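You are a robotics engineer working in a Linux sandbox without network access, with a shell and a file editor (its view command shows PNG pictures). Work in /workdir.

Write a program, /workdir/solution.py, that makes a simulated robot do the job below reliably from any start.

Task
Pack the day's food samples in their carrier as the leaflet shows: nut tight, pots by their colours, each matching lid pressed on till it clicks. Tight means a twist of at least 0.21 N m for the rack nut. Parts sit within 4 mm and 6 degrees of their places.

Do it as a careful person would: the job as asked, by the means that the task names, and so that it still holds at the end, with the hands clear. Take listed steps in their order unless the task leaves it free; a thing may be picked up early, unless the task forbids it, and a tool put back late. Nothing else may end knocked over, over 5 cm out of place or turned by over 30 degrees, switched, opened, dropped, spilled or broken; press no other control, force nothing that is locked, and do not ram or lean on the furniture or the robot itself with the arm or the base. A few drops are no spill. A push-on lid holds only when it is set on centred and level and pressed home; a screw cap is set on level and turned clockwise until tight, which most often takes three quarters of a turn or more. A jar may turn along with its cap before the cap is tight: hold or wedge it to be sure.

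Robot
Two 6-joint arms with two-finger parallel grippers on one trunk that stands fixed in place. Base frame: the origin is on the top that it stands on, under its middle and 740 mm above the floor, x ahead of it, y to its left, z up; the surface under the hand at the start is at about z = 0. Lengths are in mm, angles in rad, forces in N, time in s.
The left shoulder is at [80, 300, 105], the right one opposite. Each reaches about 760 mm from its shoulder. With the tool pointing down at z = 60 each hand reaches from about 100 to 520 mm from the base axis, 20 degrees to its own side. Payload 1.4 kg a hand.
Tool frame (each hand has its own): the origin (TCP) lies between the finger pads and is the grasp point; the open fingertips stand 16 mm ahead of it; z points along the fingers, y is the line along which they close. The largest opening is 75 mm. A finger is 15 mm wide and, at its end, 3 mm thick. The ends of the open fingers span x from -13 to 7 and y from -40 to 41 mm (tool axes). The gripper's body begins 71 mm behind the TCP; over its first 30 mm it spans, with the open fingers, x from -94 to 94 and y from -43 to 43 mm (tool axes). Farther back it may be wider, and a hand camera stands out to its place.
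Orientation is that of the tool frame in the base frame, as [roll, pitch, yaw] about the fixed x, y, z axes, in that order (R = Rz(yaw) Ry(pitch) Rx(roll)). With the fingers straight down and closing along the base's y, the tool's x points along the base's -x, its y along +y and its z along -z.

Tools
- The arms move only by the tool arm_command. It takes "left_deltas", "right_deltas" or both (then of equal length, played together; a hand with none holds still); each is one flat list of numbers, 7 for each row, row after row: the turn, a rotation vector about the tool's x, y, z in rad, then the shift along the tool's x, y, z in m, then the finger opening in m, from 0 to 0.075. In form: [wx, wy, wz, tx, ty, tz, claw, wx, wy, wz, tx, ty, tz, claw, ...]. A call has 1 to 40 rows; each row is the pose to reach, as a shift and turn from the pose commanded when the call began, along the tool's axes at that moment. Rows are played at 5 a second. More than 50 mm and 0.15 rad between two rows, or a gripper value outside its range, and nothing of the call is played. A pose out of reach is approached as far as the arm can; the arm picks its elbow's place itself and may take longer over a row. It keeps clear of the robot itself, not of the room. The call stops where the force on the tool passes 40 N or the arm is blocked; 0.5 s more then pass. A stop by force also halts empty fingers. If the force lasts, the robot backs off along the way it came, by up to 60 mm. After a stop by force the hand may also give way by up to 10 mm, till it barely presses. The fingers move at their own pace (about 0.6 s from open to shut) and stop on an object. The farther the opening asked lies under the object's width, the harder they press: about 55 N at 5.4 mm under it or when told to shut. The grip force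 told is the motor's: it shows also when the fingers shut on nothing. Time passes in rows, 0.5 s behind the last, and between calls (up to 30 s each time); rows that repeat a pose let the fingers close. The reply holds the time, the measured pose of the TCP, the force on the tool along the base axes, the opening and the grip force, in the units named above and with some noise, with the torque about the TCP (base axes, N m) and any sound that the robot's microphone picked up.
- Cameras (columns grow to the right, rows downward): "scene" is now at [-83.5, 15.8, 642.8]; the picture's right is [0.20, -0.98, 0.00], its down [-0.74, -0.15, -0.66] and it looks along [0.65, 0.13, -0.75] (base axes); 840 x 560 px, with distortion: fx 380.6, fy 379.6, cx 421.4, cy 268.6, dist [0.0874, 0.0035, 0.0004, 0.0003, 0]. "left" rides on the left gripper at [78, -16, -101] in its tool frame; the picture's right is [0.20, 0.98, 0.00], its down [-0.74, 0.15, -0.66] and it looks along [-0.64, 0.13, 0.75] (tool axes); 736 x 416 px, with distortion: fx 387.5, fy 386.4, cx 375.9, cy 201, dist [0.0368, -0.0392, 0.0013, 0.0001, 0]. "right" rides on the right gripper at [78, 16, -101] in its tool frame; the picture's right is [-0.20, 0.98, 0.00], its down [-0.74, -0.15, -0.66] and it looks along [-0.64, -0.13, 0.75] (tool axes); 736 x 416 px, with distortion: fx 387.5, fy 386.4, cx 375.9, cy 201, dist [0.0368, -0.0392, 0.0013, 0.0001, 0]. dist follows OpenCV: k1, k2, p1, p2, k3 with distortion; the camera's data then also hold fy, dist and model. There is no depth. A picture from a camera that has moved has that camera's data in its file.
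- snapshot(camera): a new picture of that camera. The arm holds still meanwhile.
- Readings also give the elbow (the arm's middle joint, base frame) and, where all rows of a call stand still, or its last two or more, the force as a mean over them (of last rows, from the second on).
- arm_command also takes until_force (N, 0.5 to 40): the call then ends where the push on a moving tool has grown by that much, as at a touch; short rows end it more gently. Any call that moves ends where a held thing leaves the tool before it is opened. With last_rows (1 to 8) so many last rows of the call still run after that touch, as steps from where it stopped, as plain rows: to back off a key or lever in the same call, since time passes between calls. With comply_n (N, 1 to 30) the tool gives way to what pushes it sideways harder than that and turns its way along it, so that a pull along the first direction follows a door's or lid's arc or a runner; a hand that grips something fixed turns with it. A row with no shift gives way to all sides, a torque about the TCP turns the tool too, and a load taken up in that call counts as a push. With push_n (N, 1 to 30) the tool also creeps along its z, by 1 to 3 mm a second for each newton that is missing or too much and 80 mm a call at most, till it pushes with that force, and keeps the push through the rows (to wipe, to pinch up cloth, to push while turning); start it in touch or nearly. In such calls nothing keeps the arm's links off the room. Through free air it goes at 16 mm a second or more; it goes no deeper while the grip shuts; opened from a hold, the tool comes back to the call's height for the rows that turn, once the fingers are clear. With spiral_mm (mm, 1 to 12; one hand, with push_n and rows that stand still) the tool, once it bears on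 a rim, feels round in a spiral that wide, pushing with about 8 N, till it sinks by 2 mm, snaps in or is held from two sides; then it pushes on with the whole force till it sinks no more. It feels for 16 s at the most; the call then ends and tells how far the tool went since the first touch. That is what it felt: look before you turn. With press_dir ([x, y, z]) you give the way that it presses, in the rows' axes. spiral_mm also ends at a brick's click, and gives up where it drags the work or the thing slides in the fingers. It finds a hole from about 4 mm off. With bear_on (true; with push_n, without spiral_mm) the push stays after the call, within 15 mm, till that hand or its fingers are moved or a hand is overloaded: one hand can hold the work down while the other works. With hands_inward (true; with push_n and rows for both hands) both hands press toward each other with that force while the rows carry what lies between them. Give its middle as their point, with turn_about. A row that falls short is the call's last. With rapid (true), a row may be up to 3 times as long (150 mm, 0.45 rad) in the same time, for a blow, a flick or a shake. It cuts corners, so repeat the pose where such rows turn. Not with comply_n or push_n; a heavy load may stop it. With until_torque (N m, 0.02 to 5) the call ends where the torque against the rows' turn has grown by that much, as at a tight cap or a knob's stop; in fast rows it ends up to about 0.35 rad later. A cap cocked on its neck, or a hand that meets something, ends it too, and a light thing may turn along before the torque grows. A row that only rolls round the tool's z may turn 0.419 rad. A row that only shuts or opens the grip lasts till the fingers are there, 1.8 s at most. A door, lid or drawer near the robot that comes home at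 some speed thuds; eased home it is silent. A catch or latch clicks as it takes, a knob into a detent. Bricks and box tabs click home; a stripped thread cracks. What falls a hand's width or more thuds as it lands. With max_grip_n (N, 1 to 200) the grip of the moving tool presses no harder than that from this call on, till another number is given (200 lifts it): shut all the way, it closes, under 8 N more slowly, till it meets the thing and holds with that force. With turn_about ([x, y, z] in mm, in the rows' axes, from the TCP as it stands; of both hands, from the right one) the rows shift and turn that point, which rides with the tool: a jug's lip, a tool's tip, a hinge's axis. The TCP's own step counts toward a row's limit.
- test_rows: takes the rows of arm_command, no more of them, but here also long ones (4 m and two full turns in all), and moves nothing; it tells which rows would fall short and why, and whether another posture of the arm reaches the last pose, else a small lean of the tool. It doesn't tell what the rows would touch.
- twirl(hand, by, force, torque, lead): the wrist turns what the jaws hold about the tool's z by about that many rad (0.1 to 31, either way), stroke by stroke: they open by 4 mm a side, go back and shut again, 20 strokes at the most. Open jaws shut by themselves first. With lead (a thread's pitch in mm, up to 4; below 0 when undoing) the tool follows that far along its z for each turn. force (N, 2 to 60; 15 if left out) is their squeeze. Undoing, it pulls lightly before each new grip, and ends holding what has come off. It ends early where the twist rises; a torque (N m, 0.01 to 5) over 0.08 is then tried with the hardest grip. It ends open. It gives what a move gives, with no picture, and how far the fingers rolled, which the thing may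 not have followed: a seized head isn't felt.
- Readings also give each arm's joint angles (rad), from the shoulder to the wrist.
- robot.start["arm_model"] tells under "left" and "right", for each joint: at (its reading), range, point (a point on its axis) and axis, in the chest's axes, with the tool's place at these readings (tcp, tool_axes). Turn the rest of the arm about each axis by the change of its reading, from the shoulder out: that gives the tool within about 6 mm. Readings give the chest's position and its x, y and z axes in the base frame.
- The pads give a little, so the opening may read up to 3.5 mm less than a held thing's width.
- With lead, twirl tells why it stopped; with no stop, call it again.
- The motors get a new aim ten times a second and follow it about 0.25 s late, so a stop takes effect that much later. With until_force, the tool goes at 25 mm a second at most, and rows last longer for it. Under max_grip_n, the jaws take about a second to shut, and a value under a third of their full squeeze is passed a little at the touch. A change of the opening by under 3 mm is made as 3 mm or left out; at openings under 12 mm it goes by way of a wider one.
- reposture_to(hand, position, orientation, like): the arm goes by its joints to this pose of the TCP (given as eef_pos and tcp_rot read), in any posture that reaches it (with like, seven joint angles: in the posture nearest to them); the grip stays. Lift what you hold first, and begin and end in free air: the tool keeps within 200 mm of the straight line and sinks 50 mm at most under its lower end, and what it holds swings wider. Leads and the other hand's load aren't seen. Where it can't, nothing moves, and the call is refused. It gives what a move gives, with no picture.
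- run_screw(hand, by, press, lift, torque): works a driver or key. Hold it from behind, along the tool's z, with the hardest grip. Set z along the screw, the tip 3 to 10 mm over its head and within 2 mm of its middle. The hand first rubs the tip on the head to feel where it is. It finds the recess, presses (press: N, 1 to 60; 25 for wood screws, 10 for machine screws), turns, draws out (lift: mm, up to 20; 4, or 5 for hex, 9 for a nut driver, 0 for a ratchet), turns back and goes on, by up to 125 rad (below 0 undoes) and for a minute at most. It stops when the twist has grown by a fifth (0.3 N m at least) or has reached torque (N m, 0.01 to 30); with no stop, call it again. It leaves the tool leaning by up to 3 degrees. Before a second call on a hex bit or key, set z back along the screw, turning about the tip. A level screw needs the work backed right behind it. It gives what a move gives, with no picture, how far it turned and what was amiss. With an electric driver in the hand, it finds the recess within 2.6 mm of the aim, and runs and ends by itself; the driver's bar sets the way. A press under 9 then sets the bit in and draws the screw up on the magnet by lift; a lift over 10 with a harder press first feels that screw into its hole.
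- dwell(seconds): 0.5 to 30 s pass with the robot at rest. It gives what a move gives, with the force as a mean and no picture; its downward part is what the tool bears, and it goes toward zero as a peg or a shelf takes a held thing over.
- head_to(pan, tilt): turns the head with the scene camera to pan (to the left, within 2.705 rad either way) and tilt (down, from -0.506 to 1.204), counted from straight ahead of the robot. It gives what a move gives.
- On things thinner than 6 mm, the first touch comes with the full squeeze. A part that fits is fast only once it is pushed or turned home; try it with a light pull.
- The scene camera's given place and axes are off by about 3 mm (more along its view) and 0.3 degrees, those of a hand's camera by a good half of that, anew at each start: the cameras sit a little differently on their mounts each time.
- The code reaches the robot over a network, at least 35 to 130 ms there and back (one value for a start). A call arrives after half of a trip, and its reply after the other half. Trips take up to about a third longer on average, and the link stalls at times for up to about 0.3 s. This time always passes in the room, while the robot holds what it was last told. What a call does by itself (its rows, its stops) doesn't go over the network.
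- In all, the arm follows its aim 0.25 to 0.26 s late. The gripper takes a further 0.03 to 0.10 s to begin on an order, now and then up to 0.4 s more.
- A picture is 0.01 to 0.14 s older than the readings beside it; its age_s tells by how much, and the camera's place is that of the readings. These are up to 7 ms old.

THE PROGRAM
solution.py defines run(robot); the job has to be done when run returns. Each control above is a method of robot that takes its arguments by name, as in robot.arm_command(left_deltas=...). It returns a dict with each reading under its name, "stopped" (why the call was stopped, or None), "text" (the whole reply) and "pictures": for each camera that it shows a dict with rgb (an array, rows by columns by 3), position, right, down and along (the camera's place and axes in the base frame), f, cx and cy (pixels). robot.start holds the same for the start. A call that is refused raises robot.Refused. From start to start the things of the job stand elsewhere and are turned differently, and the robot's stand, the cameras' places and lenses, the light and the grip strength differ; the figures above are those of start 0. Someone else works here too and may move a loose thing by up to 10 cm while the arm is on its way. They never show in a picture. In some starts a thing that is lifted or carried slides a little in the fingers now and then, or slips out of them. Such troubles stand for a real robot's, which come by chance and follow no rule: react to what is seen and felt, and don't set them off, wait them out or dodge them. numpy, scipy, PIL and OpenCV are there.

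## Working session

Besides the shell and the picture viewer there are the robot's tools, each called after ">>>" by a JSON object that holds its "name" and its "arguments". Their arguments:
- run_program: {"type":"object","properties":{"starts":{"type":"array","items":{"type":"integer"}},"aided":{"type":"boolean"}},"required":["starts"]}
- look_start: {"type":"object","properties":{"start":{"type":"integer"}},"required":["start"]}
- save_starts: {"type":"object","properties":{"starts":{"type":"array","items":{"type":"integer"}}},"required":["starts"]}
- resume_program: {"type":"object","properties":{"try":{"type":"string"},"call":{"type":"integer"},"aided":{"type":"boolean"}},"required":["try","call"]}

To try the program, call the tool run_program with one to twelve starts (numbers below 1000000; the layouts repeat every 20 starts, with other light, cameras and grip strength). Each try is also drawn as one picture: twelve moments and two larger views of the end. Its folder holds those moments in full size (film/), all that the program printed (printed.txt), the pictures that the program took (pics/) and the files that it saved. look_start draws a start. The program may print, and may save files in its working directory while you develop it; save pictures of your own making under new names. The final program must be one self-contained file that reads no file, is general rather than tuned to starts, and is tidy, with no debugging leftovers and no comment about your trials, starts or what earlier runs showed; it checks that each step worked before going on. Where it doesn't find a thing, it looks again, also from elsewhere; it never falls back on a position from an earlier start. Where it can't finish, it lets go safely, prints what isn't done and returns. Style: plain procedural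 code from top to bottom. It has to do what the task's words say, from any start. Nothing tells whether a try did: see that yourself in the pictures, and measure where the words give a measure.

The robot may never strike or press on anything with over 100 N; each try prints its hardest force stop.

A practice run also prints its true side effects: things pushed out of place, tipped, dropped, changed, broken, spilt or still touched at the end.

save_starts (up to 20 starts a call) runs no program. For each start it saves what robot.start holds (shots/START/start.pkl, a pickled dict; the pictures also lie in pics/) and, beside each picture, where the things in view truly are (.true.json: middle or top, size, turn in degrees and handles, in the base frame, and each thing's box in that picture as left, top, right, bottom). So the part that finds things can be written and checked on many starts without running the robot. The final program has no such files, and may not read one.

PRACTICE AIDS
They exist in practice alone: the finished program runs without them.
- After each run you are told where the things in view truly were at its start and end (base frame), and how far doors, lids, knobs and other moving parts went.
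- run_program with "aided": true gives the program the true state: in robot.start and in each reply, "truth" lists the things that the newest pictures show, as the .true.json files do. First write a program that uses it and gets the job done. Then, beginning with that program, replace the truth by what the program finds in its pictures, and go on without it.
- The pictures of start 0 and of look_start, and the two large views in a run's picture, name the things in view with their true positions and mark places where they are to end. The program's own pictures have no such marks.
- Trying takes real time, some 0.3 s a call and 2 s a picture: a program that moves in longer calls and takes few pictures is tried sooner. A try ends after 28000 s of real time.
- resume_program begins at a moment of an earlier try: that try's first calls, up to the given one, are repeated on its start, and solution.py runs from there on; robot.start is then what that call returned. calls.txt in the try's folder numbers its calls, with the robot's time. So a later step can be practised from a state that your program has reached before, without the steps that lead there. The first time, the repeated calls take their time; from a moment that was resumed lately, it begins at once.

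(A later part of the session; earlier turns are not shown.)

```bash
cd /workdir; cat src/e_move.py src/f_plan.py
```

```text
# ----------------------------------------------------------------------------------------- moving

# Where a descent begins, beside its line: so the joints that it doesn't use always come from one side.
SIDESTEP = np.array([.015, -.03, 0, 0, .03, .03])
RUN_UP = 24.0


def tool_pose(point, heading, lean):
    """The tool at a point with its camera behind it as seen along heading, and its tips leaning that way."""
    heading, lean = np.asarray(heading, float)[..., None], np.asarray(lean, float)[..., None]
    return pose(point, heading * UP) @ pose(turn=(np.pi - lean) * (0, 1, 0))


def heading_of(T):
    return np.arctan2(-T[..., 0, 1], T[..., 1, 1])


def ready_pose(arm, direction):
    """The tool held high and clear of the arm, in a direction from its foot."""
    return tool_pose(arm.foot[:3, 3] + 270 * spoke(direction) + 190 * UP, direction, .25)


def spoke(angle):
    return np.stack([np.cos(angle), np.sin(angle), np.zeros_like(angle)], -1)


def bearing(arm, point):
    """The direction and the distance of a point from the arm's foot."""
    x, y = point[:2] - arm.foot[:2, 3]
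    return np.arctan2(y, x), np.hypot(x, y)


def raised(T, height):
    return pose(np.multiply.outer(height, UP)) @ T


def readings_for(arm, T):
    """The joint readings at which the tool truly is at T, or at each of several poses."""
    true = joints_for(arm, inv(where(arm.parent)) @ T)
    last = np.nan_to_num(true.reshape(-1, 6)[-1])
    return true - error_terms(arm, last, arm.play) @ arm.errors


def slack(arm, q):
    """The least distance of the joints from their limits; negative where they can't take these angles."""
    return np.nan_to_num(np.minimum(q - arm.limits[:, 0], arm.limits[:, 1] - q).min(-1), nan=-1)


def within_reach(arm, poses):
    """Tool poses tipped outward as little as the joints need, and by how much; inf where no tipping helps."""
    tips = np.arange(0, 41, 2) * DEG
    axes = unit(np.cross(poses[:, :3, 3] - arm.foot[:3, 3], UP))
    tipped = pose(poses[:, None, :3, 3], axes[:, None] * tips[:, None])
    tipped[..., :3, :3] = tipped[..., :3, :3] @ poses[:, None, :3, :3]
    fits = slack(arm, readings_for(arm, tipped)) > .05
    first = fits.argmax(1)
    return tipped[np.arange(len(poses)), first], np.where(fits.any(1), tips[first], np.inf)


def joint_path(arm, poses):
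    poses, tips = within_reach(arm, poses)
    if np.isinf(tips).any():
        raise Setback('out of reach')
    return readings_for(arm, poses)


def order(control, **arguments):
    """Call one of the robot's moving controls and take in its readings."""
    try:
        reply = control(**arguments)
    except world.robot.Refused as refusal:
        raise Setback(f'the robot refused: {refusal}') from None
    for arm in world.arms:
        note_joints(arm, joints_for(arm, inv(arm.foot) @ read_pose(reply, arm.name)))
        arm.width = reply[arm.name + '_width']
    world.snaps += 'snap' in str(reply.get('heard'))
    return reply


def in_steps(arm, q, waypoints, mm, rad):
    """Joint angles from q through the waypoints, so close that the tool moves at most mm and rad between two."""
    rows = []
    for goal in waypoints:
        tools = chain(arm, np.linspace(q, goal, 4))[6]
        steps = twist_of(inv(tools[:-1]) @ tools[1:])
        count = 3 * max(norm(steps[:, :3], axis=1).max() / mm, norm(steps[:, 3:], axis=1).max() / rad)
        rows += list(np.linspace(q, goal, int(count) + 2)[1:])
        q = goal
    return rows


def rows_for(arm, commands):
    """Joint commands as the robot takes them: rows of the tool's turn and shift from its commanded pose."""
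    rows = twist_of(inv(chain(arm, arm.command)[6]) @ chain(arm, commands)[6])
    rows = np.c_[rows[:, 3:], rows[:, :3] / 1e3, np.full(len(rows), arm.opening / 1e3)]
    return {arm.name + '_deltas': rows.ravel().tolist()}


def play(arm, commands, **options):
    """Play joint commands as rows of the tool's pose.  After a stop, the commanded pose is known only roughly."""
    commands = in_steps(arm, arm.command, np.clip(commands, *(arm.limits + (.005, -.005)).T), 47, .14)
    while True:
        some, commands = commands[:40], commands[40:]
        reply = order(world.robot.arm_command, **rows_for(arm, some), **options)
        arm.command = some[-1]
        if reply['stopped'] or 'out of reach' in reply['text']:
            arm.command, arm.tracked = arm.q.copy(), False
            raise Setback(reply['stopped'] or 'the arm fell short')
        if not commands:
            return reply


def take_command(arm, q):
    """Set the commanded pose outright, in free air, so that it is known again."""
    T = arm.foot @ chain(arm, q)[6]
    order(world.robot.reposture_to, hand=arm.name, position=T[:3, 3].tolist(),
          orientation=Rotation.from_matrix(T[:3, :3]).as_euler('xyz').tolist())
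    arm.command, arm.tracked = q.copy(), True


def drive(arm, waypoints):
    """Go through joint waypoints, a row each at least, leading each joint by as much as friction makes it trail."""
    commands, way, anchor = [], np.zeros(6), arm.q
    for row in in_steps(arm, arm.q, waypoints, 35, .11):
        moves = np.abs(row - anchor) > 2.5e-3
        way, anchor = np.where(moves, np.sign(row - anchor), way), np.where(moves, row, anchor)
        commands.append(row + arm.trim + way * LAGS)
    arm.play = np.where(way == 0, arm.play, way)
    return play(arm, commands + [commands[-1]] * 2 + [waypoints[-1] + arm.trim])


def shift_up(arm, height):
    """Go straight up, or down."""
    drive(arm, joint_path(arm, raised(where(arm), np.linspace(0, height, int(abs(height) / 10) + 2)[1:])))


def come_down(arm, T, clear, last):
    """Lower the tool steadily to the height last over T, from a run-up over the height where all is still clear.

    Small steps make the joints stick and jump, but such a descent comes out the same each time.
    """
    now, top = where(arm), clear + RUN_UP
    rise = raised(now, np.arange(10, T[2, 3] + top - now[2, 3], 10))
    heights = np.r_[top, np.linspace(top, last, int((top - last) / 4) + 2)]
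    path = joint_path(arm, np.concatenate([rise, raised(T, heights)]))
    path[len(rise):] += np.clip((heights - top) / (.8 * RUN_UP) + 1, 0, 1)[:, None] * SIDESTEP
    drive(arm, path)
    return path[-1]


def free_lag(arm, T):
    """How far above its aim friction alone may leave the tool; that grows with the reach."""
    return 4 + max(bearing(arm, T[:3, 3])[1] - 370, 0) / 12


def rehearse(arm, aim, clear, last, tolerance, check):
    """Come down in free air and look, till the tool gets to where aim() wants it; learn from each miss."""
    for gain, room in ((1, 10), (.8, 4), (.6, 4), (.5, 4), (.5, 4)):
        goal = come_down(arm, aim(), clear, last)
        lag = where(arm)[:3, 3] - raised(aim(), last)[:3, 3]
        if max(lag[2], norm(lag[:2])) > free_lag(arm, aim()) + room:
            raise Setback('something is in the way')
        arm.trim = np.clip(arm.trim + gain * np.clip(goal - arm.q, -.02, .02), -.03, .03)
        check()
        miss = where(arm)[:3, 3] - raised(aim(), last)[:3, 3]
        if norm(miss * (1, 1, .4)) < tolerance:
            return
    if norm(miss * (1, 1, .4)) > tolerance + 2.5:
        raise Setback('the hand keeps missing its aim')


def press(arm, q, point, force):
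    """From the joint angles q, press a point of the tool straight down, by bending each joint as far as that takes."""
    twists = joint_twists(where(arm.parent) @ chain(arm, q))
    bends = -force * 1e-3 * (twists[2] + np.cross(twists[3:].T, point)[:, 2]) / STIFFNESS
    return play(arm, [(arm.command + q + arm.trim + bends) / 2] + [q + arm.trim + bends] * 3)


def set_fingers(arm, opening, squeeze=200):
    arm.opening = opening
    play(arm, [arm.command] * 4, max_grip_n=squeeze)


# --------------------------------------------------------------------------------------- planning

# How each kind is held.  tips: the fingertips' least height over its foot; pad: how far behind them it is gripped;
# entry: how high over its seat it may first touch; give: how far it may be tipped there; sway: and on the way.
HOLDS = {
    'pack': Record(width=50.0, top=22, tips=8.5, pad=7.5, opening=68, squeeze=50, entry=40, give=8 * DEG, sway=30 * DEG),
    'rack': Record(width=21.8, top=41, tips=9.5, pad=14.5, opening=46, squeeze=60, entry=55, give=0, sway=20 * DEG),
    'nut': Record(width=26.9, top=14, tips=2.0, pad=6.0, opening=42, squeeze=40, entry=7, give=0, sway=30 * DEG),
    'pot': Record(width=45.5, top=66, tips=35.5, pad=14.5, opening=62, squeeze=25, entry=23, give=4 * DEG, sway=12 * DEG),
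    'lid': Record(width=50.1, top=12, tips=1.5, pad=5.5, opening=64, squeeze=30, entry=7, give=0, sway=30 * DEG),
}
# The table as a map of heights: its corner, the size of a cell, and the margins kept round things, with the cost of each.
MAP_CORNER, MAP_CELL, MAP_SHAPE = np.array([-200, -760]), 2, (480, 760)
MARGINS, MARGIN_COSTS = (2, 5, 8, 12), np.array([10, 3, 1, .3])
GOOD_COST, HOPELESS_COST = 6, 45
# Points of the right hand that the robot keeps this far from that arm's shoulder.
BULGES = np.array([(75, 20, -77), (82, 13, -106), (20, 0, -45), (-2, 49, -45), (-2, -49, -45), (-78, 49, -52),
                   (-78, -49, -52)])
SHOULDER_GAP = 61
# Farther from its foot than this, an arm is too soft to press well.
PRESSING_REACH = 500


def map_cells(points):
    return np.clip(np.rint((points[..., :2] - MAP_CORNER) / MAP_CELL), 0, np.subtract(MAP_SHAPE, 1)).astype(np.int32)


def paint(heights, corners, height):
    cv2.fillConvexPoly(heights, cv2.convexHull(np.ascontiguousarray(map_cells(corners)[:, ::-1])), float(height))


def height_map(some_bodies):
    heights = np.zeros(MAP_SHAPE, np.float32)
    parts = [apply(T, part.corners) for T, solids in some_bodies for part in solids]
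    for corners in sorted(parts, key=lambda corners: corners[:, 2].max()):
        paint(heights, corners, corners[:, 2].max())
    return heights


def map_surroundings(skip=()):
    """Heights to keep above outside the job's own things: baskets beside them, the leaflet behind them."""
    corners = np.vstack([apply(T, part.corners) for T, solids in bodies(skip) for part in solids])
    outside = np.ones(MAP_SHAPE, np.uint8)
    paint(outside, np.vstack([corners] + [arm.foot[:3, 3] for arm in world.arms]), 0)
    beside = np.clip(4 * (MAP_CELL * cv2.distanceTransform(outside, cv2.DIST_L2, 3) - 12), 0, 105)
    behind = 6 * (MAP_CORNER[0] + MAP_CELL * np.arange(MAP_SHAPE[0]) - corners[:, 0].max() - 15)
    return np.float32(np.maximum(beside, behind[:, None]))


def other_arm(arm):
    return world.right if arm is world.left else world.left


def terrain(arm, skip=()):
    """Maps of heights for a hand to keep above: things with each margin, surroundings, own shoulder, other posts."""
    things = height_map(bodies(skip))
    shoulder = height_map([(arm.foot, [drum(74, 0, 125), drum(56, 0, 165)])])
    posts = height_map([(np.eye(4), [drum(55, 0, 700)]), (other_arm(arm).foot, [drum(110, 0, 450)])])
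    disks = [cv2.getStructuringElement(cv2.MORPH_ELLIPSE, (2 * round(margin / MAP_CELL) + 1,) * 2) for margin in MARGINS]
    maps = [cv2.dilate(things, disk) + .3 * margin for disk, margin in zip(disks, MARGINS)]
    return np.dstack(maps + [world.surroundings, shoulder, posts])


def hand_points(openings, thing=None, T=None):
    """Points all over the hand at each of the openings, and over a thing that it holds at T, in the tool's frame."""
    finger = np.vstack([FINGER_SKIN + (0, opening / 2, 0) for opening in openings])
    load = [apply(T, skin(SOLIDS[thing.kind]))] if thing else []
    return np.vstack([finger, finger * (1, -1, 1), HAND_SKIN[HAND_SKIN[:, 2] > -136]] + load)


def intrusion(maps, poses, points):
    """How far points, at each of several poses, reach down into each map."""
    points = apply(poses, points)
    cells = map_cells(points)
    depths = (maps[cells[..., 0], cells[..., 1]] - np.float32(points[..., 2:])).max(1)
    return Record(things=depths[:, :-3], around=depths[:, -3], room=depths[:, :-2].max(1), shoulder=depths[:, -2],
                  posts=depths[:, -1])


def shoulder_room(arm, poses):
    """How much nearer to the arm's own shoulder the robot would let the hand come at each pose."""
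    links = chain(arm, np.nan_to_num(readings_for(arm, poses)))
    gaps = apply(links[6], BULGES * (1, -arm.side, 1)) - links[1][:, None, :3, 3]
    return np.hypot(norm(gaps[..., :2], axis=-1), np.maximum(gaps[..., 2], 0)).min(1) - SHOULDER_GAP


def arc(arm, start, goal, tuck):
    """Tool poses from start to goal round the arm's foot, drawn in by tuck, turning the way that the wrist can."""
    (a0, r0), (a1, r1) = bearing(arm, start[:3, 3]), bearing(arm, goal[:3, 3])
    turn = a1 - a0 + wrap(heading_of(goal) - a1) - wrap(heading_of(start) - a0)
    rest = twist_of(inv(start) @ pose(turn=-turn * UP) @ goal)[3:]
    count = (abs(a1 - a0) * max(r0, r1) + abs(r1 - r0) + 2 * abs(tuck)) / 20 + (abs(turn) + norm(rest)) / .15
    share = np.linspace(0, 1, int(count) + 2)
    eased = (1 - np.cos(np.pi * share)) / 2
    reach = np.maximum(r0 + share * (r1 - r0) - tuck * np.sin(np.pi * share), min(r0, r1, 200))
    poses = pose(turn=np.outer(eased * turn, UP)) @ pose_of((0, 0, 0), start[:3, :3]) @ pose(turn=np.outer(eased, rest))
    poses[:, :3, 3] = arm.foot[:3, 3] + reach[:, None] * spoke(a0 + eased * (a1 - a0))
    poses[:, 2, 3] = start[2, 3] + share * (goal[2, 3] - start[2, 3])
    return poses


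def route(arm, start, goal, points, maps):
    """The tool's way from start to goal: straight up, across above all that is near, straight down."""
    ways = []
    for tuck in (0, 45, 90, -60):
        across = level = arc(arm, start, goal, tuck)
        for _ in range(3):
            depths = intrusion(maps, across, points)
            heights = across[:, 2, 3] + np.maximum(depths.room + 14, 0)
            heights = np.minimum(np.maximum.accumulate(np.r_[heights[1:], 0]).clip(heights[0]),
                                 np.maximum.accumulate(np.r_[0, heights[:-1]][::-1])[::-1].clip(heights[-1]))
            across, tips = within_reach(arm, raised(level, heights - level[:, 2, 3]))
        up, down = (np.arange(0, height - end[2, 3], 12) for height, end in ((heights[0], start), (heights[-1], goal)))
        poses = np.concatenate([raised(start, up[1:]), across, raised(goal, down[::-1])])
        cost = 3 * tips.max() + heights.max() / 100 + abs(tuck) / 200 + np.sum(depths.posts > 0)
        cost += np.sum(depths.shoulder > 0) / 3 + np.sum(shoulder_room(arm, across) < 8)
        ways.append(Record(poses=poses, tip=tips.max(), cost=cost))
    return min(ways, key=lambda way: way.cost)


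def travel(arm, goal):
    """Take the hand, and what it holds, to a pose or as near to it as the joints allow."""
    points = hand_points([max(arm.opening, arm.width)], arm.held, arm.held and arm.held.T)
    goal = within_reach(arm, goal[None])[0][0]
    drive(arm, joint_path(arm, route(arm, where(arm), goal, points, terrain(arm, [arm.held])).poses))
    if not arm.tracked:
        take_command(arm, arm.command)


def grasps(thing):
    """The ways to hold a thing, as poses of the tool in its frame, each with its cost; the best come first.

    Low things may also be taken near their top, for where the tray's rim leaves no room beside them.
    """
    hold = HOLDS[thing.kind]
    shifts = np.arange(-54, 55, 6) if thing.kind == 'pack' else [0]
    headings = np.arange(0, 180, 15) * DEG if thing.kind == 'rack' else [0]
    lifts = (0, 6) if hold.tips < 6 else [0]
    ways = []
    for lean, shift, heading, lift in itertools.product(np.arange(-30, 41, 5) * DEG, shifts, headings, lifts):
        tips, pad = hold.tips + lift + 5.4 * abs(np.sin(lean)), hold.pad - lift / 2
        grasp = tool_pose((shift, 0, tips + pad * np.cos(lean)), heading, lean) @ pose((0, 0, pad - 16.5))
        cost = 3 * abs(lean) + abs(shift) / 60 + max(abs(shift) - 36, 0) / 8
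        ways.append((grasp, cost + lift / 4 + max(6.5 - hold.top + tips, 0) ** 2 / 2))
    return sorted(ways, key=lambda way: way[1])


def seat_on(parent, T):
    """A place for a thing: the pose T on another thing, or in the room."""
    return Record(parent=parent, T=T)


def place_of(seat):
    return where(seat.parent) @ seat.T


def on_pot(seat):
    return seat.parent is not None and seat.parent.kind == 'pot'


def turned(thing, place, grasp):
    """The tool's poses that hold a thing at a place, turned every way in which the thing is the same."""
    return place @ pose(turn=np.outer(np.arange(0, 2 * np.pi - .01, SYMMETRY.get(thing.kind, 15 * DEG)), UP)) @ grasp


def tool_for(thing, place, grasp, heading):
    """The one of those poses that comes nearest to a heading."""
    turn = heading - heading_of(place @ grasp)
    if thing.kind in SYMMETRY:
        turn -= wrap(turn, SYMMETRY[thing.kind])
    return place @ pose(turn=turn * UP) @ grasp


def pose_costs(arm, poses, clear, give, points, maps):
    """How poorly each tool pose suits the joints and the room, from the height clear down; failures tell, too."""
    tips = [within_reach(arm, raised(poses, height))[1] for height in (0, clear, clear + RUN_UP)]
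    q = np.nan_to_num(readings_for(arm, raised(poses, clear)))
    costs = np.where(tips[1] > give, np.inf, 30 * tips[0] + 15 * tips[1] + 8 * tips[2])
    costs += 6 * np.clip(.2 - slack(arm, q), 0, .2) + .3 * np.abs(q[:, 5]) + 3 * np.maximum(.3 - q[:, 2], 0)
    costs += max(bearing(arm, poses[0, :3, 3])[1] - 440, 0) / 60 + np.maximum(14 - shoulder_room(arm, poses), 0) ** 3 / 100
    costs += 15 * np.abs(poses[:, 2, 1])
    for failed in world.failures:
        costs += 3 * np.exp(-np.sum((twist_of(inv(failed) @ poses) / spread(20, 20)) ** 2, 1))
    some = np.isfinite(costs)
    depths = intrusion(maps, poses[some], points)
    costs[some] += (depths.things > 0) @ MARGIN_COSTS
    costs[some] += (3, .06, 1) @ np.maximum([depths.things[:, 0], depths.around, depths.posts], 0)
    return costs


def choose_plan(thing, seat):
    """The best arm, grasp and headings to take a thing to a seat; None if there is none."""
    hold, plans = HOLDS[thing.kind], []
    maps = {arm.name: terrain(arm, [thing]) for arm in world.arms}
    for (grasp, cost), arm, opening in itertools.product(grasps(thing), world.arms, (hold.opening, hold.width + 7)):
        cost += .25 * (hold.opening - opening)
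        if on_pot(seat):
            cost += max(bearing(arm, place_of(seat)[:3, 3])[1] - PRESSING_REACH, 0) / 6
        limit = min([plan.cost + 1 for plan in plans] + [HOPELESS_COST]) - cost
        if limit < 0 or bearing(arm, where(thing)[:3, 3])[1] > 620:
            continue
        points = hand_points(np.arange(opening, hold.width, -6))
        picks, puts = turned(thing, where(thing), grasp), turned(thing, place_of(seat), grasp)
        pick_costs = pose_costs(arm, picks, hold.top - hold.tips + 6, 12 * DEG, points, maps[arm.name])
        if pick_costs.min() > limit:
            continue
        put_costs = pose_costs(arm, puts, hold.entry + 5, hold.give, points, maps[arm.name])
        for pick, put in itertools.product(np.argsort(pick_costs)[:2], np.argsort(put_costs)[:2]):
            if pick_costs[pick] + put_costs[put] < limit:
                plans.append(Record(thing=thing, arm=arm, grasp=grasp, opening=opening, seat=seat, pick=picks[pick],
                                    put=puts[put], cost=cost + pick_costs[pick] + put_costs[put]))
    for plan in sorted(plans, key=lambda plan: plan.cost)[:20]:
        points = hand_points([hold.width], thing, inv(plan.grasp))
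        plan.way = route(plan.arm, plan.pick, raised(plan.put, hold.entry + 5), points, maps[plan.arm.name])
        if plan.way.tip <= hold.sway:
            return plan
    return None
```

```bash
cd /workdir; cat src/g_find.py src/h_job.py
```

```text
# ---------------------------------------------------------------------------------------- finding

def park(arm):
    """Swing an arm aside, out of the head's view and the other arm's way."""
    goal = ready_pose(arm, arm.side)
    if norm(where(arm)[:3, 3] - goal[:3, 3]) > 60:
        travel(arm, goal)


def hover(arm, point, turn):
    """Point a hand's camera at a point from a safe place, turned from the arm's direction as nearly as asked."""
    direction, distance = bearing(arm, point)
    backs, turns, drops = np.reshape(np.meshgrid(np.arange(10, 281, 30), np.arange(-7, 8) * .3, (0, 40)), (3, -1))
    headings = direction + turn + turns
    leans = np.maximum(backs - 100, 0) / 300 + max(distance - 400, 0) / 500
    places = (*point[:2], 170) - np.outer(drops, UP) - backs[:, None] * spoke(headings)
    goals, tips = within_reach(arm, tool_pose(places, headings, leans))
    depths = intrusion(terrain(arm, [arm.held]), goals, hand_points([arm.opening]))
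    costs = np.max([depths.room + 10, depths.shoulder + 10, depths.posts, 20 - shoulder_room(arm, goals)], 0).clip(0)
    sight = unit(apply(inv(goals @ arm.mount), [point])[:, 0])
    costs += 100 * np.maximum(np.abs(sight[:, 1]) - .28, 0) + 10 * tips
    costs += 5 * np.abs(turns) + np.abs(backs - 100) / 40 + drops / 10
    costs += np.maximum(180 - norm(places[:, :2] - arm.foot[:2, 3], axis=1), 0) / 8
    if costs.min() < 60:
        travel(arm, goals[costs.argmin()])


def look_at(arm, point, turn):
    hover(arm, point, turn)
    return look(arm.camera)


def take_stock(view, things):
    """Give up on those things that a picture shows not to be where they were taken to be, and look for them in it."""
    for thing in things:
        thing.found &= view.shows.get(thing.name) is not False
    for thing in things:
        if not thing.found:
            search_upright(view, thing)


def steady_look(camera, moved):
    """Look with a hand's camera while the head sees nothing move; else a move would be put down to the arm's errors."""
    while len(moved) < 5:
        view, moves = take_picture(camera), keep_track(world.scene)
        if not moves:
            return take_in(view)
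        moved += moves
    raise Setback('the cameras disagree')


def survey():
    """Raise the hands, find all things from the head, and learn each arm's errors from a few views of them."""
    for arm in world.arms:
        take_command(arm, joints_for(arm, inv(arm.foot) @ ready_pose(arm, 0.0)))
        drive(arm, [arm.command + (arm.side, 0, 0, 0, 0, 0)])
    for _ in range(2):
        view = look(world.scene)
        take_stock(view, world.things[:-1])
        if all(thing.found for thing in world.things[:-1]):
            break
    groups = ([world.rack, *world.packs], [*world.lids.values(), *world.pots.values(), world.nut], [world.carrier])
    places = [[where(thing)[:3, 3] for thing in group if thing.found] for group in groups]
    if not all(places):
        raise Setback('the parts are not in sight')
    middles = [np.mean(some, 0) for some in places]
    search_upright(view, world.tray, middles[1], 70)
    world.surroundings, moved = map_surroundings(), []
    for arm in world.arms:
        own = np.argmin([bearing(arm, middle)[1] for middle in middles[:2]])
        for number, turn in ((2, 0), (own, .6), (own, -.6), (2, .6), (2, -.6)):
            hover(arm, middles[number], turn)
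            view = steady_look(arm.camera, moved)
            if number == own:
                take_stock(view, groups[own])
        park(arm)
    for thing in world.things[:-1]:
        if not thing.found:
            find(thing)
    if not world.tray.found:
        search_upright(look(world.scene), world.tray, middles[1], 70)
    world.surroundings = map_surroundings()


def get_bearings(robot):
    """Set up and survey, from scratch again if that goes wrong."""
    for _ in range(3):
        set_up(robot)
        try:
            return survey()
        except Setback as setback:
            print(setback)
    raise Setback('the work place cannot be made out')


def look_closely(point, turn):
    arm = min(world.arms, key=lambda arm: bearing(arm, point)[1])
    park(other_arm(arm))
    return look_at(arm, point, turn)


def is_there(thing):
    """Whether a thing's place is known.  A new place is checked from close by; outside the work area it has to show."""
    answers = [look_closely(where(thing)[:3, 3], turn).shows[thing.name]
               for turn in (.5, -.5) if thing.found and not thing.sure]
    place = where(thing)[:2, 3]
    if answers and not thing.sure and (False in answers or world.surroundings[tuple(map_cells(place))] > 0):
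        thing.not_at.append(place)
        thing.found = False
    return thing.found


def find(thing):
    """Look for a thing that has been lost: from the head, and then all over the table with the hands' cameras."""
    for arm in world.arms:
        park(arm)
    last = where(thing)[:3, 3]
    if search_fallen(look(world.scene), thing, last) and is_there(thing):
        return
    points = [np.array([x, y, 0.0]) for x in (190, 380) for y in (-300, -100, 100, 300)]
    points = [last] * int(last[0] > 90) + sorted(points, key=lambda point: norm(point - last))
    for point, turn in itertools.product(points, (.4, -.4)):
        if search_fallen(look_closely(point, turn), thing, last) and is_there(thing):
            return
    thing.not_at, thing.T = [], pose(last)
    raise Setback(f'the {thing.name} is nowhere to be seen')


def lose(thing, why):
    """Give up on where a thing is, so that it is looked for anew."""
    attach(thing, None)
    thing.found = False
    raise Setback(why)


def is_missed(view, thing):
    """Whether a picture misses a thing at its place, going by the thing and by all that stands on it."""
    answers = [view.shows.get(other.name) for other in world.things if stands_on(other, thing)]
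    return not view.shows[thing.name] and answers.count(False) > answers.count(True)


def keep_track(camera, needed=None):
    """Take a picture, find again the loose things that it misses, and return those that have moved.

    It is a setback if the needed thing is gone.
    """
    places = [(thing, where(thing)[:3, 3]) for thing in world.things[:-1]
              if thing.found and (thing.parent is None or thing is needed)]
    view = look(camera)
    for thing, place in places:
        if is_missed(view, thing) and not search_upright(view, thing, place, 130, 2.5) and thing is needed:
            overview = look(world.scene)
            if thing is not world.carrier:
                thing.not_at.append(place[:2])
            elif overview.shows[thing.name]:
                continue
            if not search_upright(overview, thing, place, 130, 2.5):
                lose(thing, f'the {thing.name} has gone')
    return [thing for thing, place in places if norm(where(thing)[:3, 3] - place) > 12]


def see_where_it_stays(arm, thing):
    """Find a thing again that has just been let go, from other sides if need be."""
    if look(arm.camera).shows[thing.name]:
        return
    for turn in (0, .7, -.7):
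        loosen(thing, spread(3, 4))
        if look_at(arm, where(thing)[:3, 3], turn).shows[thing.name]:
            return
    lose(thing, f'the {thing.name} did not stay')


# --------------------------------------------------------------------------------------- handling

def pick_up(plan):
    """Grip a thing as planned."""
    arm, thing, hold = plan.arm, plan.thing, HOLDS[plan.thing.kind]
    clear = hold.top - hold.tips + 8

    def aim():
        return tool_for(thing, where(thing), plan.grasp, heading_of(plan.pick))

    def check():
        for other in keep_track(arm.camera, thing):
            raise Setback(f'the {other.name} has moved')

    park(other_arm(arm))
    arm.opening = plan.opening
    travel(arm, raised(aim(), clear + RUN_UP))
    check()
    rehearse(arm, aim, clear, clear, 4, check)
    rehearse(arm, aim, clear, 0, 2, check)
    set_fingers(arm, 0, hold.squeeze)
    if not -5 < arm.width - hold.width < .8:
        loosen(thing, spread(5, 3))
        raise Setback(f'the fingers did not close on the {thing.name} alone')
    plan.origin = seat_on(None, where(thing))
    world.vacated.append(Record(kind=thing.kind, seat=plan.origin))
    attach(thing, arm)
    loosen(thing, spread(1.5, 1))
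    arm.held, arm.plan, thing.not_at = thing, plan, []


def check_hold(arm):
    """Feel whether the fingers still hold their thing."""
    thing = arm.held
    if arm.width < HOLDS[thing.kind].width / 3:
        arm.held = None
        lose(thing, f'the {thing.name} slipped out')


def watch_carrier(camera):
    """Take a picture; it is a setback if the carrier is no longer where it was."""
    needed = None if camera is world.scene else world.carrier
    if any(thing is world.carrier for thing in keep_track(camera, needed)):
        raise Setback('the carrier has moved')


def carry_over(arm, seat, heading):
    """Bring the held thing over a seat, and rehearse the way down; returns the tool's pose at the seat."""
    thing, entry = arm.held, HOLDS[arm.held.kind].entry

    def aim():
        return tool_for(thing, place_of(seat), inv(thing.T), heading)

    def check():
        check_hold(arm)
        loosen(thing, spread(.3, .2))
        if seat.parent is None:
            look(arm.camera)
            return
        watch_carrier(arm.camera)
        if tilt_of(arm.plan.grasp @ thing.T) > 9 * DEG:
            raise Setback(f'the {thing.name} has swung in the fingers')

    travel(arm, raised(aim(), entry + 5 + RUN_UP))
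    if thing is world.rack:  # it may hide the carrier from the hand's camera
        watch_carrier(world.scene)
    check()
    rehearse(arm, aim, entry + 12, entry + 12, 6, check)
    rehearse(arm, aim, entry + 5, entry + 5, 1.2, check)
    return aim()


def slant_in(arm, seat, heading):
    """Slip a pack between the carrier's high walls: the near end first, and up to its wall to make room for the far end."""
    pack, place = arm.held, place_of(seat)
    far = np.sign(place[:3, 0] @ (place - arm.foot)[:3, 3])

    def slanted(x, z, degrees):
        end = seat.T @ pose((far * (x - PACK_END), 0, z), (0, -far * degrees * DEG, 0))
        return seat_on(seat.parent, end @ pose((far * PACK_END, 0, 0)))

    come_down(arm, carry_over(arm, slanted(4, 0, 7), heading), HOLDS['pack'].entry + 5, 30)
    stages = [(0, 29.5, 7), (-4, 29, 7), *((-4, 25.5 + slant / 2, slant) for slant in range(7, -1, -1)), (-1, 23, 0)]
    poses = [tool_for(pack, place_of(slanted(*stage)), inv(pack.T), heading) for stage in stages]
    drive(arm, joint_path(arm, np.array(poses)))
    return stages[-1][1]


def lower_in(arm, T, asked):
    """Lower the tool on to T for as long as it gets to the heights asked of it; returns the height that is left."""
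    left, lag = where(arm)[2, 3] - T[2, 3], free_lag(arm, T)
    while 1.5 < left < asked + lag:
        asked = max(left - lag - 8, 1.4 - lag)
        drive(arm, joint_path(arm, raised(T, np.linspace(left, asked, int((left - asked) / 5) + 3)[1:])))
        left = where(arm)[2, 3] - T[2, 3]
    return left


def jiggle(arm, T, radius):
    """Circle and twist a little while bearing lightly on what is in the way, so that the held thing drops in.

    The touch pushes the soft arm aside, so the circle's middle is set off the other way.
    """
    now = where(arm)[:3, 3]
    middle = np.r_[T[:2, 3] - np.clip(now[:2] - T[:2, 3], -5, 5), now[2] - free_lag(arm, T) - 1]
    angles = np.linspace(0, 2 * np.pi, 13)
    sizes = np.minimum(np.minimum(angles, angles[::-1]), 1)
    twists = np.sin(2 * angles) * (.7 * DEG * radius if arm.held.kind in SYMMETRY else 0)
    poses = pose(turn=np.outer(twists, UP)) @ pose_of((0, 0, 0), T[:3, :3])
    poses[:, :3, 3] = middle + radius * sizes[:, None] * spoke(angles)
    drive(arm, joint_path(arm, poses))


def set_down(arm, seat, heading):
    """Set the held thing on a seat; tells whether it went all the way."""
    thing, entry = arm.held, HOLDS[arm.held.kind].entry
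    if thing.kind == 'pack' and seat.parent is world.carrier:
        asked = slant_in(arm, seat, heading)
    else:
        asked = max(entry - 10, -2)
        come_down(arm, carry_over(arm, seat, heading), entry + 5, asked)
    T = tool_for(thing, place_of(seat), inv(thing.T), heading)
    left, radius, near = lower_in(arm, T, asked), 2, np.clip(entry / 5, 2.5, 5)
    while left > near and radius <= 4:
        jiggle(arm, T, radius)
        left, before = lower_in(arm, T, left), left
        radius = 2 if left < before - 8 else radius + 2
    check_hold(arm)
    return left <= near


def press_home(arm):
    """Press the held lid on, ever harder, till it is heard to click."""
    lid, q, point = arm.held, arm.q.copy(), where(arm.held)[:3, 3]
    try:
        for force in range(12, 37, 4):
            if press(arm, q, point, force)[arm.name + '_force'][2] > 30 or world.snaps > arm.plan.snaps:
                break
    except Setback as setback:
        print(setback)
    press(arm, q, point, 0)
    lid.clicked = world.snaps > arm.plan.snaps
    return lid.clicked


def let_go(arm, parent):
    """Open the fingers, rise clear of the thing and see where it stays."""
    thing, hold = arm.held, HOLDS[arm.held.kind]
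    play(arm, [arm.q + arm.trim])
    set_fingers(arm, arm.plan.opening)
    attach(thing, parent)
    loosen(thing, spread(1.5, 1))
    arm.held = None
    shift_up(arm, hold.top - hold.tips + 25)
    see_where_it_stays(arm, thing)


def move(plan):
    """Take a thing to its seat as planned."""
    arm, thing = plan.arm, plan.thing
    world.failures.append(plan.pick)  # a pose counts as failed till it has worked
    pick_up(plan)
    world.failures[-1], plan.snaps = plan.put, world.snaps
    for _ in range(3):
        if set_down(arm, plan.seat, heading_of(plan.put)) and (not on_pot(plan.seat) or press_home(arm)):
            let_go(arm, plan.seat.parent)
            world.failures.pop()
            return
    raise Setback(f'the {thing.name} will not go home')


def put_back(arm):
    """Set the held thing down where it was taken from."""
    set_down(arm, arm.plan.origin, heading_of(arm.plan.pick))
    let_go(arm, None)


def back_off():
    """After a setback: let go of what is only touched, and raise the hands that are low."""
    for arm in world.arms:
        arm.trim = FIRST_TRIM
        try:
            if arm.held:
                check_hold(arm)
        except Setback as setback:
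            print(setback)
        try:
            if not arm.held and arm.opening == 0:
                set_fingers(arm, min(max(arm.width + 14, 42), 75))
            if where(arm)[2, 3] < 140:
                shift_up(arm, min(140 - where(arm)[2, 3], 50))
        except Setback as setback:
            print(setback)


# ---------------------------------------------------------------------------------------- the nut

TIGHT = .21  # N m
THREAD_PITCH = 1.25
# Where the tool grips the nut, at any height of it on the thread.
NUT_GRIP = 103 * UP


def plan_strokes():
    """The arm, the lean and the row of headings that give the longest easy stroke round the stud."""
    stud, ways = apply(where(world.carrier), [NUT_GRIP])[0], []
    for arm, lean in itertools.product(world.arms, np.arange(0, 26, 5) * DEG):
        direction, distance = bearing(arm, stud)
        headings = direction + np.arange(102, -103, -6) * DEG
        poses = tool_pose(stud, headings, lean)
        fits = slack(arm, readings_for(arm, raised(poses, 6))) > .08
        fits &= intrusion(terrain(arm, [world.nut]), poses, hand_points([HOLDS['nut'].opening])).around < 0
        for good, run in itertools.groupby(range(len(fits)), fits.__getitem__):
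            run = list(run)
            ways += [(len(run) - 40 * lean - distance / 50, arm, lean, headings[run])] * bool(good and len(run) > 5)
    if not ways:
        raise Setback('the nut is out of reach')
    return max(ways, key=lambda way: way[0])[1:]


def resists(twists):
    """Whether the latest twists lie well over TIGHT beyond the wrist's friction; they dip where the fingers slip."""
    friction = np.median(twists[:-4][:12]) if len(twists) > 8 else .1
    return len(twists) > 1 and np.mean(sorted(twists[-4:])[-2:]) - friction > TIGHT + .12


def tighten():
    """Turn the nut down, stroke by stroke, till it resists."""
    nut, hold = world.nut, HOLDS['nut']
    arm, lean, headings = plan_strokes()

    def aim(heading=headings[0]):
        return tool_pose(apply(where(world.carrier), [NUT_GRIP])[0], heading, lean)

    def check():
        watch_carrier(arm.camera)

    park(other_arm(arm))
    arm.opening = hold.opening
    travel(arm, raised(aim(), 32 + RUN_UP))
    check()
    rehearse(arm, aim, 32, 32, 3, check)
    come_down(arm, aim(), 32, 0)
    for _ in range(int(9 * 2 * np.pi / np.ptp(headings)) + 1):
        set_fingers(arm, 0, 45)
        if abs(arm.width - hold.width) > 3:
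            raise Setback('the fingers missed the nut')
        parts = 1 if nut.T[2, 3] > TUBE_TOP + 1.6 else len(headings) // 3
        for part in np.array_split(headings[1:], parts):
            nut.twists.append(drive(arm, joint_path(arm, aim(part)))[arm.name + '_ft_torque'][2])
            if resists(nut.twists):
                break
        play(arm, [arm.q + arm.trim])
        set_fingers(arm, hold.opening)
        nut.T[2, 3] = max(nut.T[2, 3] - THREAD_PITCH * (headings[0] - part[-1]) / (2 * np.pi), TUBE_TOP)
        loosen(nut, spread((0, 0, .3), 0))
        loosen(world.carrier, spread((1, 1, 0), (0, 0, 1)))
        if resists(nut.twists):
            shift_up(arm, 40)
            check()
            nut.tight = nut.T[2, 3] < TUBE_TOP + 2.5
            return
        drive(arm, joint_path(arm, aim(headings[::-1])))
        check()
    raise Setback('the nut keeps turning')


# ---------------------------------------------------------------------------------------- the job

def sits(thing, seat):
    """Whether a thing is on a seat, well within the 4 mm and 6 degrees that are allowed."""
    T = inv(seat.T) @ relate(thing, seat.parent)[0]
    turn = wrap(yaw_of(T), SYMMETRY[thing.kind]) if thing.kind in SYMMETRY else 0
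    return (thing.found and thing.parent is seat.parent and (thing.kind != 'lid' or thing.clicked)
            and norm(T[:2, 3]) < 3.5 and T[2, 3] < 3.5 and np.hypot(tilt_of(T), turn) < 5 * DEG)


def still_open(pairs):
    """The pairs of a thing and a seat for it of which neither is done with."""
    done = [(thing, seat) for thing, seat in pairs if sits(thing, seat)]
    return [(thing, seat) for thing, seat in pairs if not any(thing is a or seat is b for a, b in done)]


def next_plan(pairs):
    """The first good plan for one of the pairs; else one that sets a thing where it is easier to take; else any."""
    plans = []
    for thing, seat in pairs:
        plans += filter(None, [choose_plan(thing, seat)])
        if plans and plans[-1].cost < GOOD_COST:
            return plans[-1]
    for thing, seat in pairs:
        others = [where(other)[:3, 3] for other in world.things[1:-1] if other.found]
        for spot in (spot.seat for spot in world.vacated if spot.kind == thing.kind):
            if spot.T[2, 3] < 15 and norm(others - spot.T[:3, 3], axis=1).min() > 2 * HALF_WIDTH[thing.kind] + 5:
                first = choose_plan(thing, spot)
                before, thing.T = thing.T, inv(where(thing.parent)) @ spot.T
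                second = first and choose_plan(thing, seat)
                thing.T = before
                if second:
                    first.cost += second.cost + 2
                    plans.append(first)
    if not plans:
        raise Setback(f'there is no way to bring the {pairs[0][0].name} to its place')
    return min(plans, key=lambda plan: plan.cost)


def stow(pairs):
    """Do one step of the leaflet, given the pairs of a thing and a seat that it may take; tells whether it is done."""
    setbacks = []
    for _ in range(6 + 3 * len(pairs)):
        try:
            for arm in world.arms:
                if arm.held:
                    put_back(arm)
            if not still_open(pairs):
                break
            keep_track(world.scene)
            for thing in [world.carrier] + [thing for thing, _ in still_open(pairs)]:
                if not is_there(thing):
                    find(thing)
            unsure = [thing for thing in world.things if not thing.sure]
            world.surroundings = np.minimum(world.surroundings, map_surroundings(unsure))
            move(next_plan(still_open(pairs)))
            setbacks = []
        except Setback as setback:
            print(setback)
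            back_off()
            setbacks.append(str(setback))
            if setbacks.count(str(setback)) == 4:
                break
    return not still_open(pairs)


def far_first(pairs, arm):
    """Far seats come first, so that the hand needn't reach over what it has set down."""
    return sorted(pairs, key=lambda pair: -bearing(arm, place_of(pair[1])[:3, 3])[1])


def screw_on():
    """Set the nut on the stud and tighten it; tells whether it is tight."""
    for _ in range(4):
        if world.nut.tight or not stow([(world.nut, seat_on(world.carrier, pose(THREAD_START * UP)))]):
            break
        try:
            tighten()
        except Setback as setback:
            print(setback)
            back_off()
    return world.nut.tight


def pack_carrier():
    """Follow the leaflet; returns the names of the steps that are not done."""
    carrier = world.carrier
    pockets = [seat_on(carrier, pose((0, y, FLOOR_TOP))) for y in (-POCKET_Y, POCKET_Y)]
    packs = far_first([(pack, pocket) for pocket in pockets for pack in world.packs], world.left)
    rack = [(world.rack, seat_on(carrier, pose(WALL_TOP * UP)))]
    pots = far_first([(world.pots[colour], seat_on(carrier, pose((a * HOLE_X, b * HOLE_Y, PACK_TOP))))
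                      for colour, (a, b) in CORNERS.items()], world.right)
    lids = [(world.lids[pot.colour], seat_on(pot, pose(LID_REST * UP))) for pot, _ in pots]
    steps = [('the cold packs', packs), ('the rack', rack), ('the nut', None), ('the pots', pots), ('the lids', lids)]
    for number, (_, pairs) in enumerate(steps):
        if not (stow(pairs) if pairs else screw_on()):
            return [name for name, _ in steps[number:]]
    for arm in world.arms:
        park(arm)
    shows = look(world.scene).shows
    for lid, _ in lids:
        if shows[lid.name] is False:
            see_where_it_stays(min(world.arms, key=lambda arm: bearing(arm, where(lid)[:3, 3])[1]), lid)
    return ['the lids'] if still_open(lids) else []


def run(robot):
    try:
        get_bearings(robot)
        undone = pack_carrier()
    except Setback as setback:
        undone = [f'the job ({setback})']
    for arm in world.arms:
        try:
            if arm.held:
                put_back(arm)
            park(arm)
        except Setback as setback:
            undone.append(f'clearing the {arm.name} hand ({setback})')
    print('Not done: ' + ', '.join(undone) if undone else 'The carrier is packed.')
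```

```bash
cd /workdir; cat dev/build.sh dev/mk.sh; dev/build.sh; cp core.py solution.py; python -c "import ast;ast.parse(open('solution.py').read())"; wc solution.py; diff -r src /tmp/src_ctx9b && echo same
```

```text
#!/bin/bash
cd /workdir && cat src/*.py > core.py && python3 -c "import core"
#!/bin/bash
cd /workdir && dev/build.sh && cat core.py dev/wrap.py dev/common.py $1 > solution.py && python3 -c "import solution"
 1845 11185 85616 solution.py
same
```

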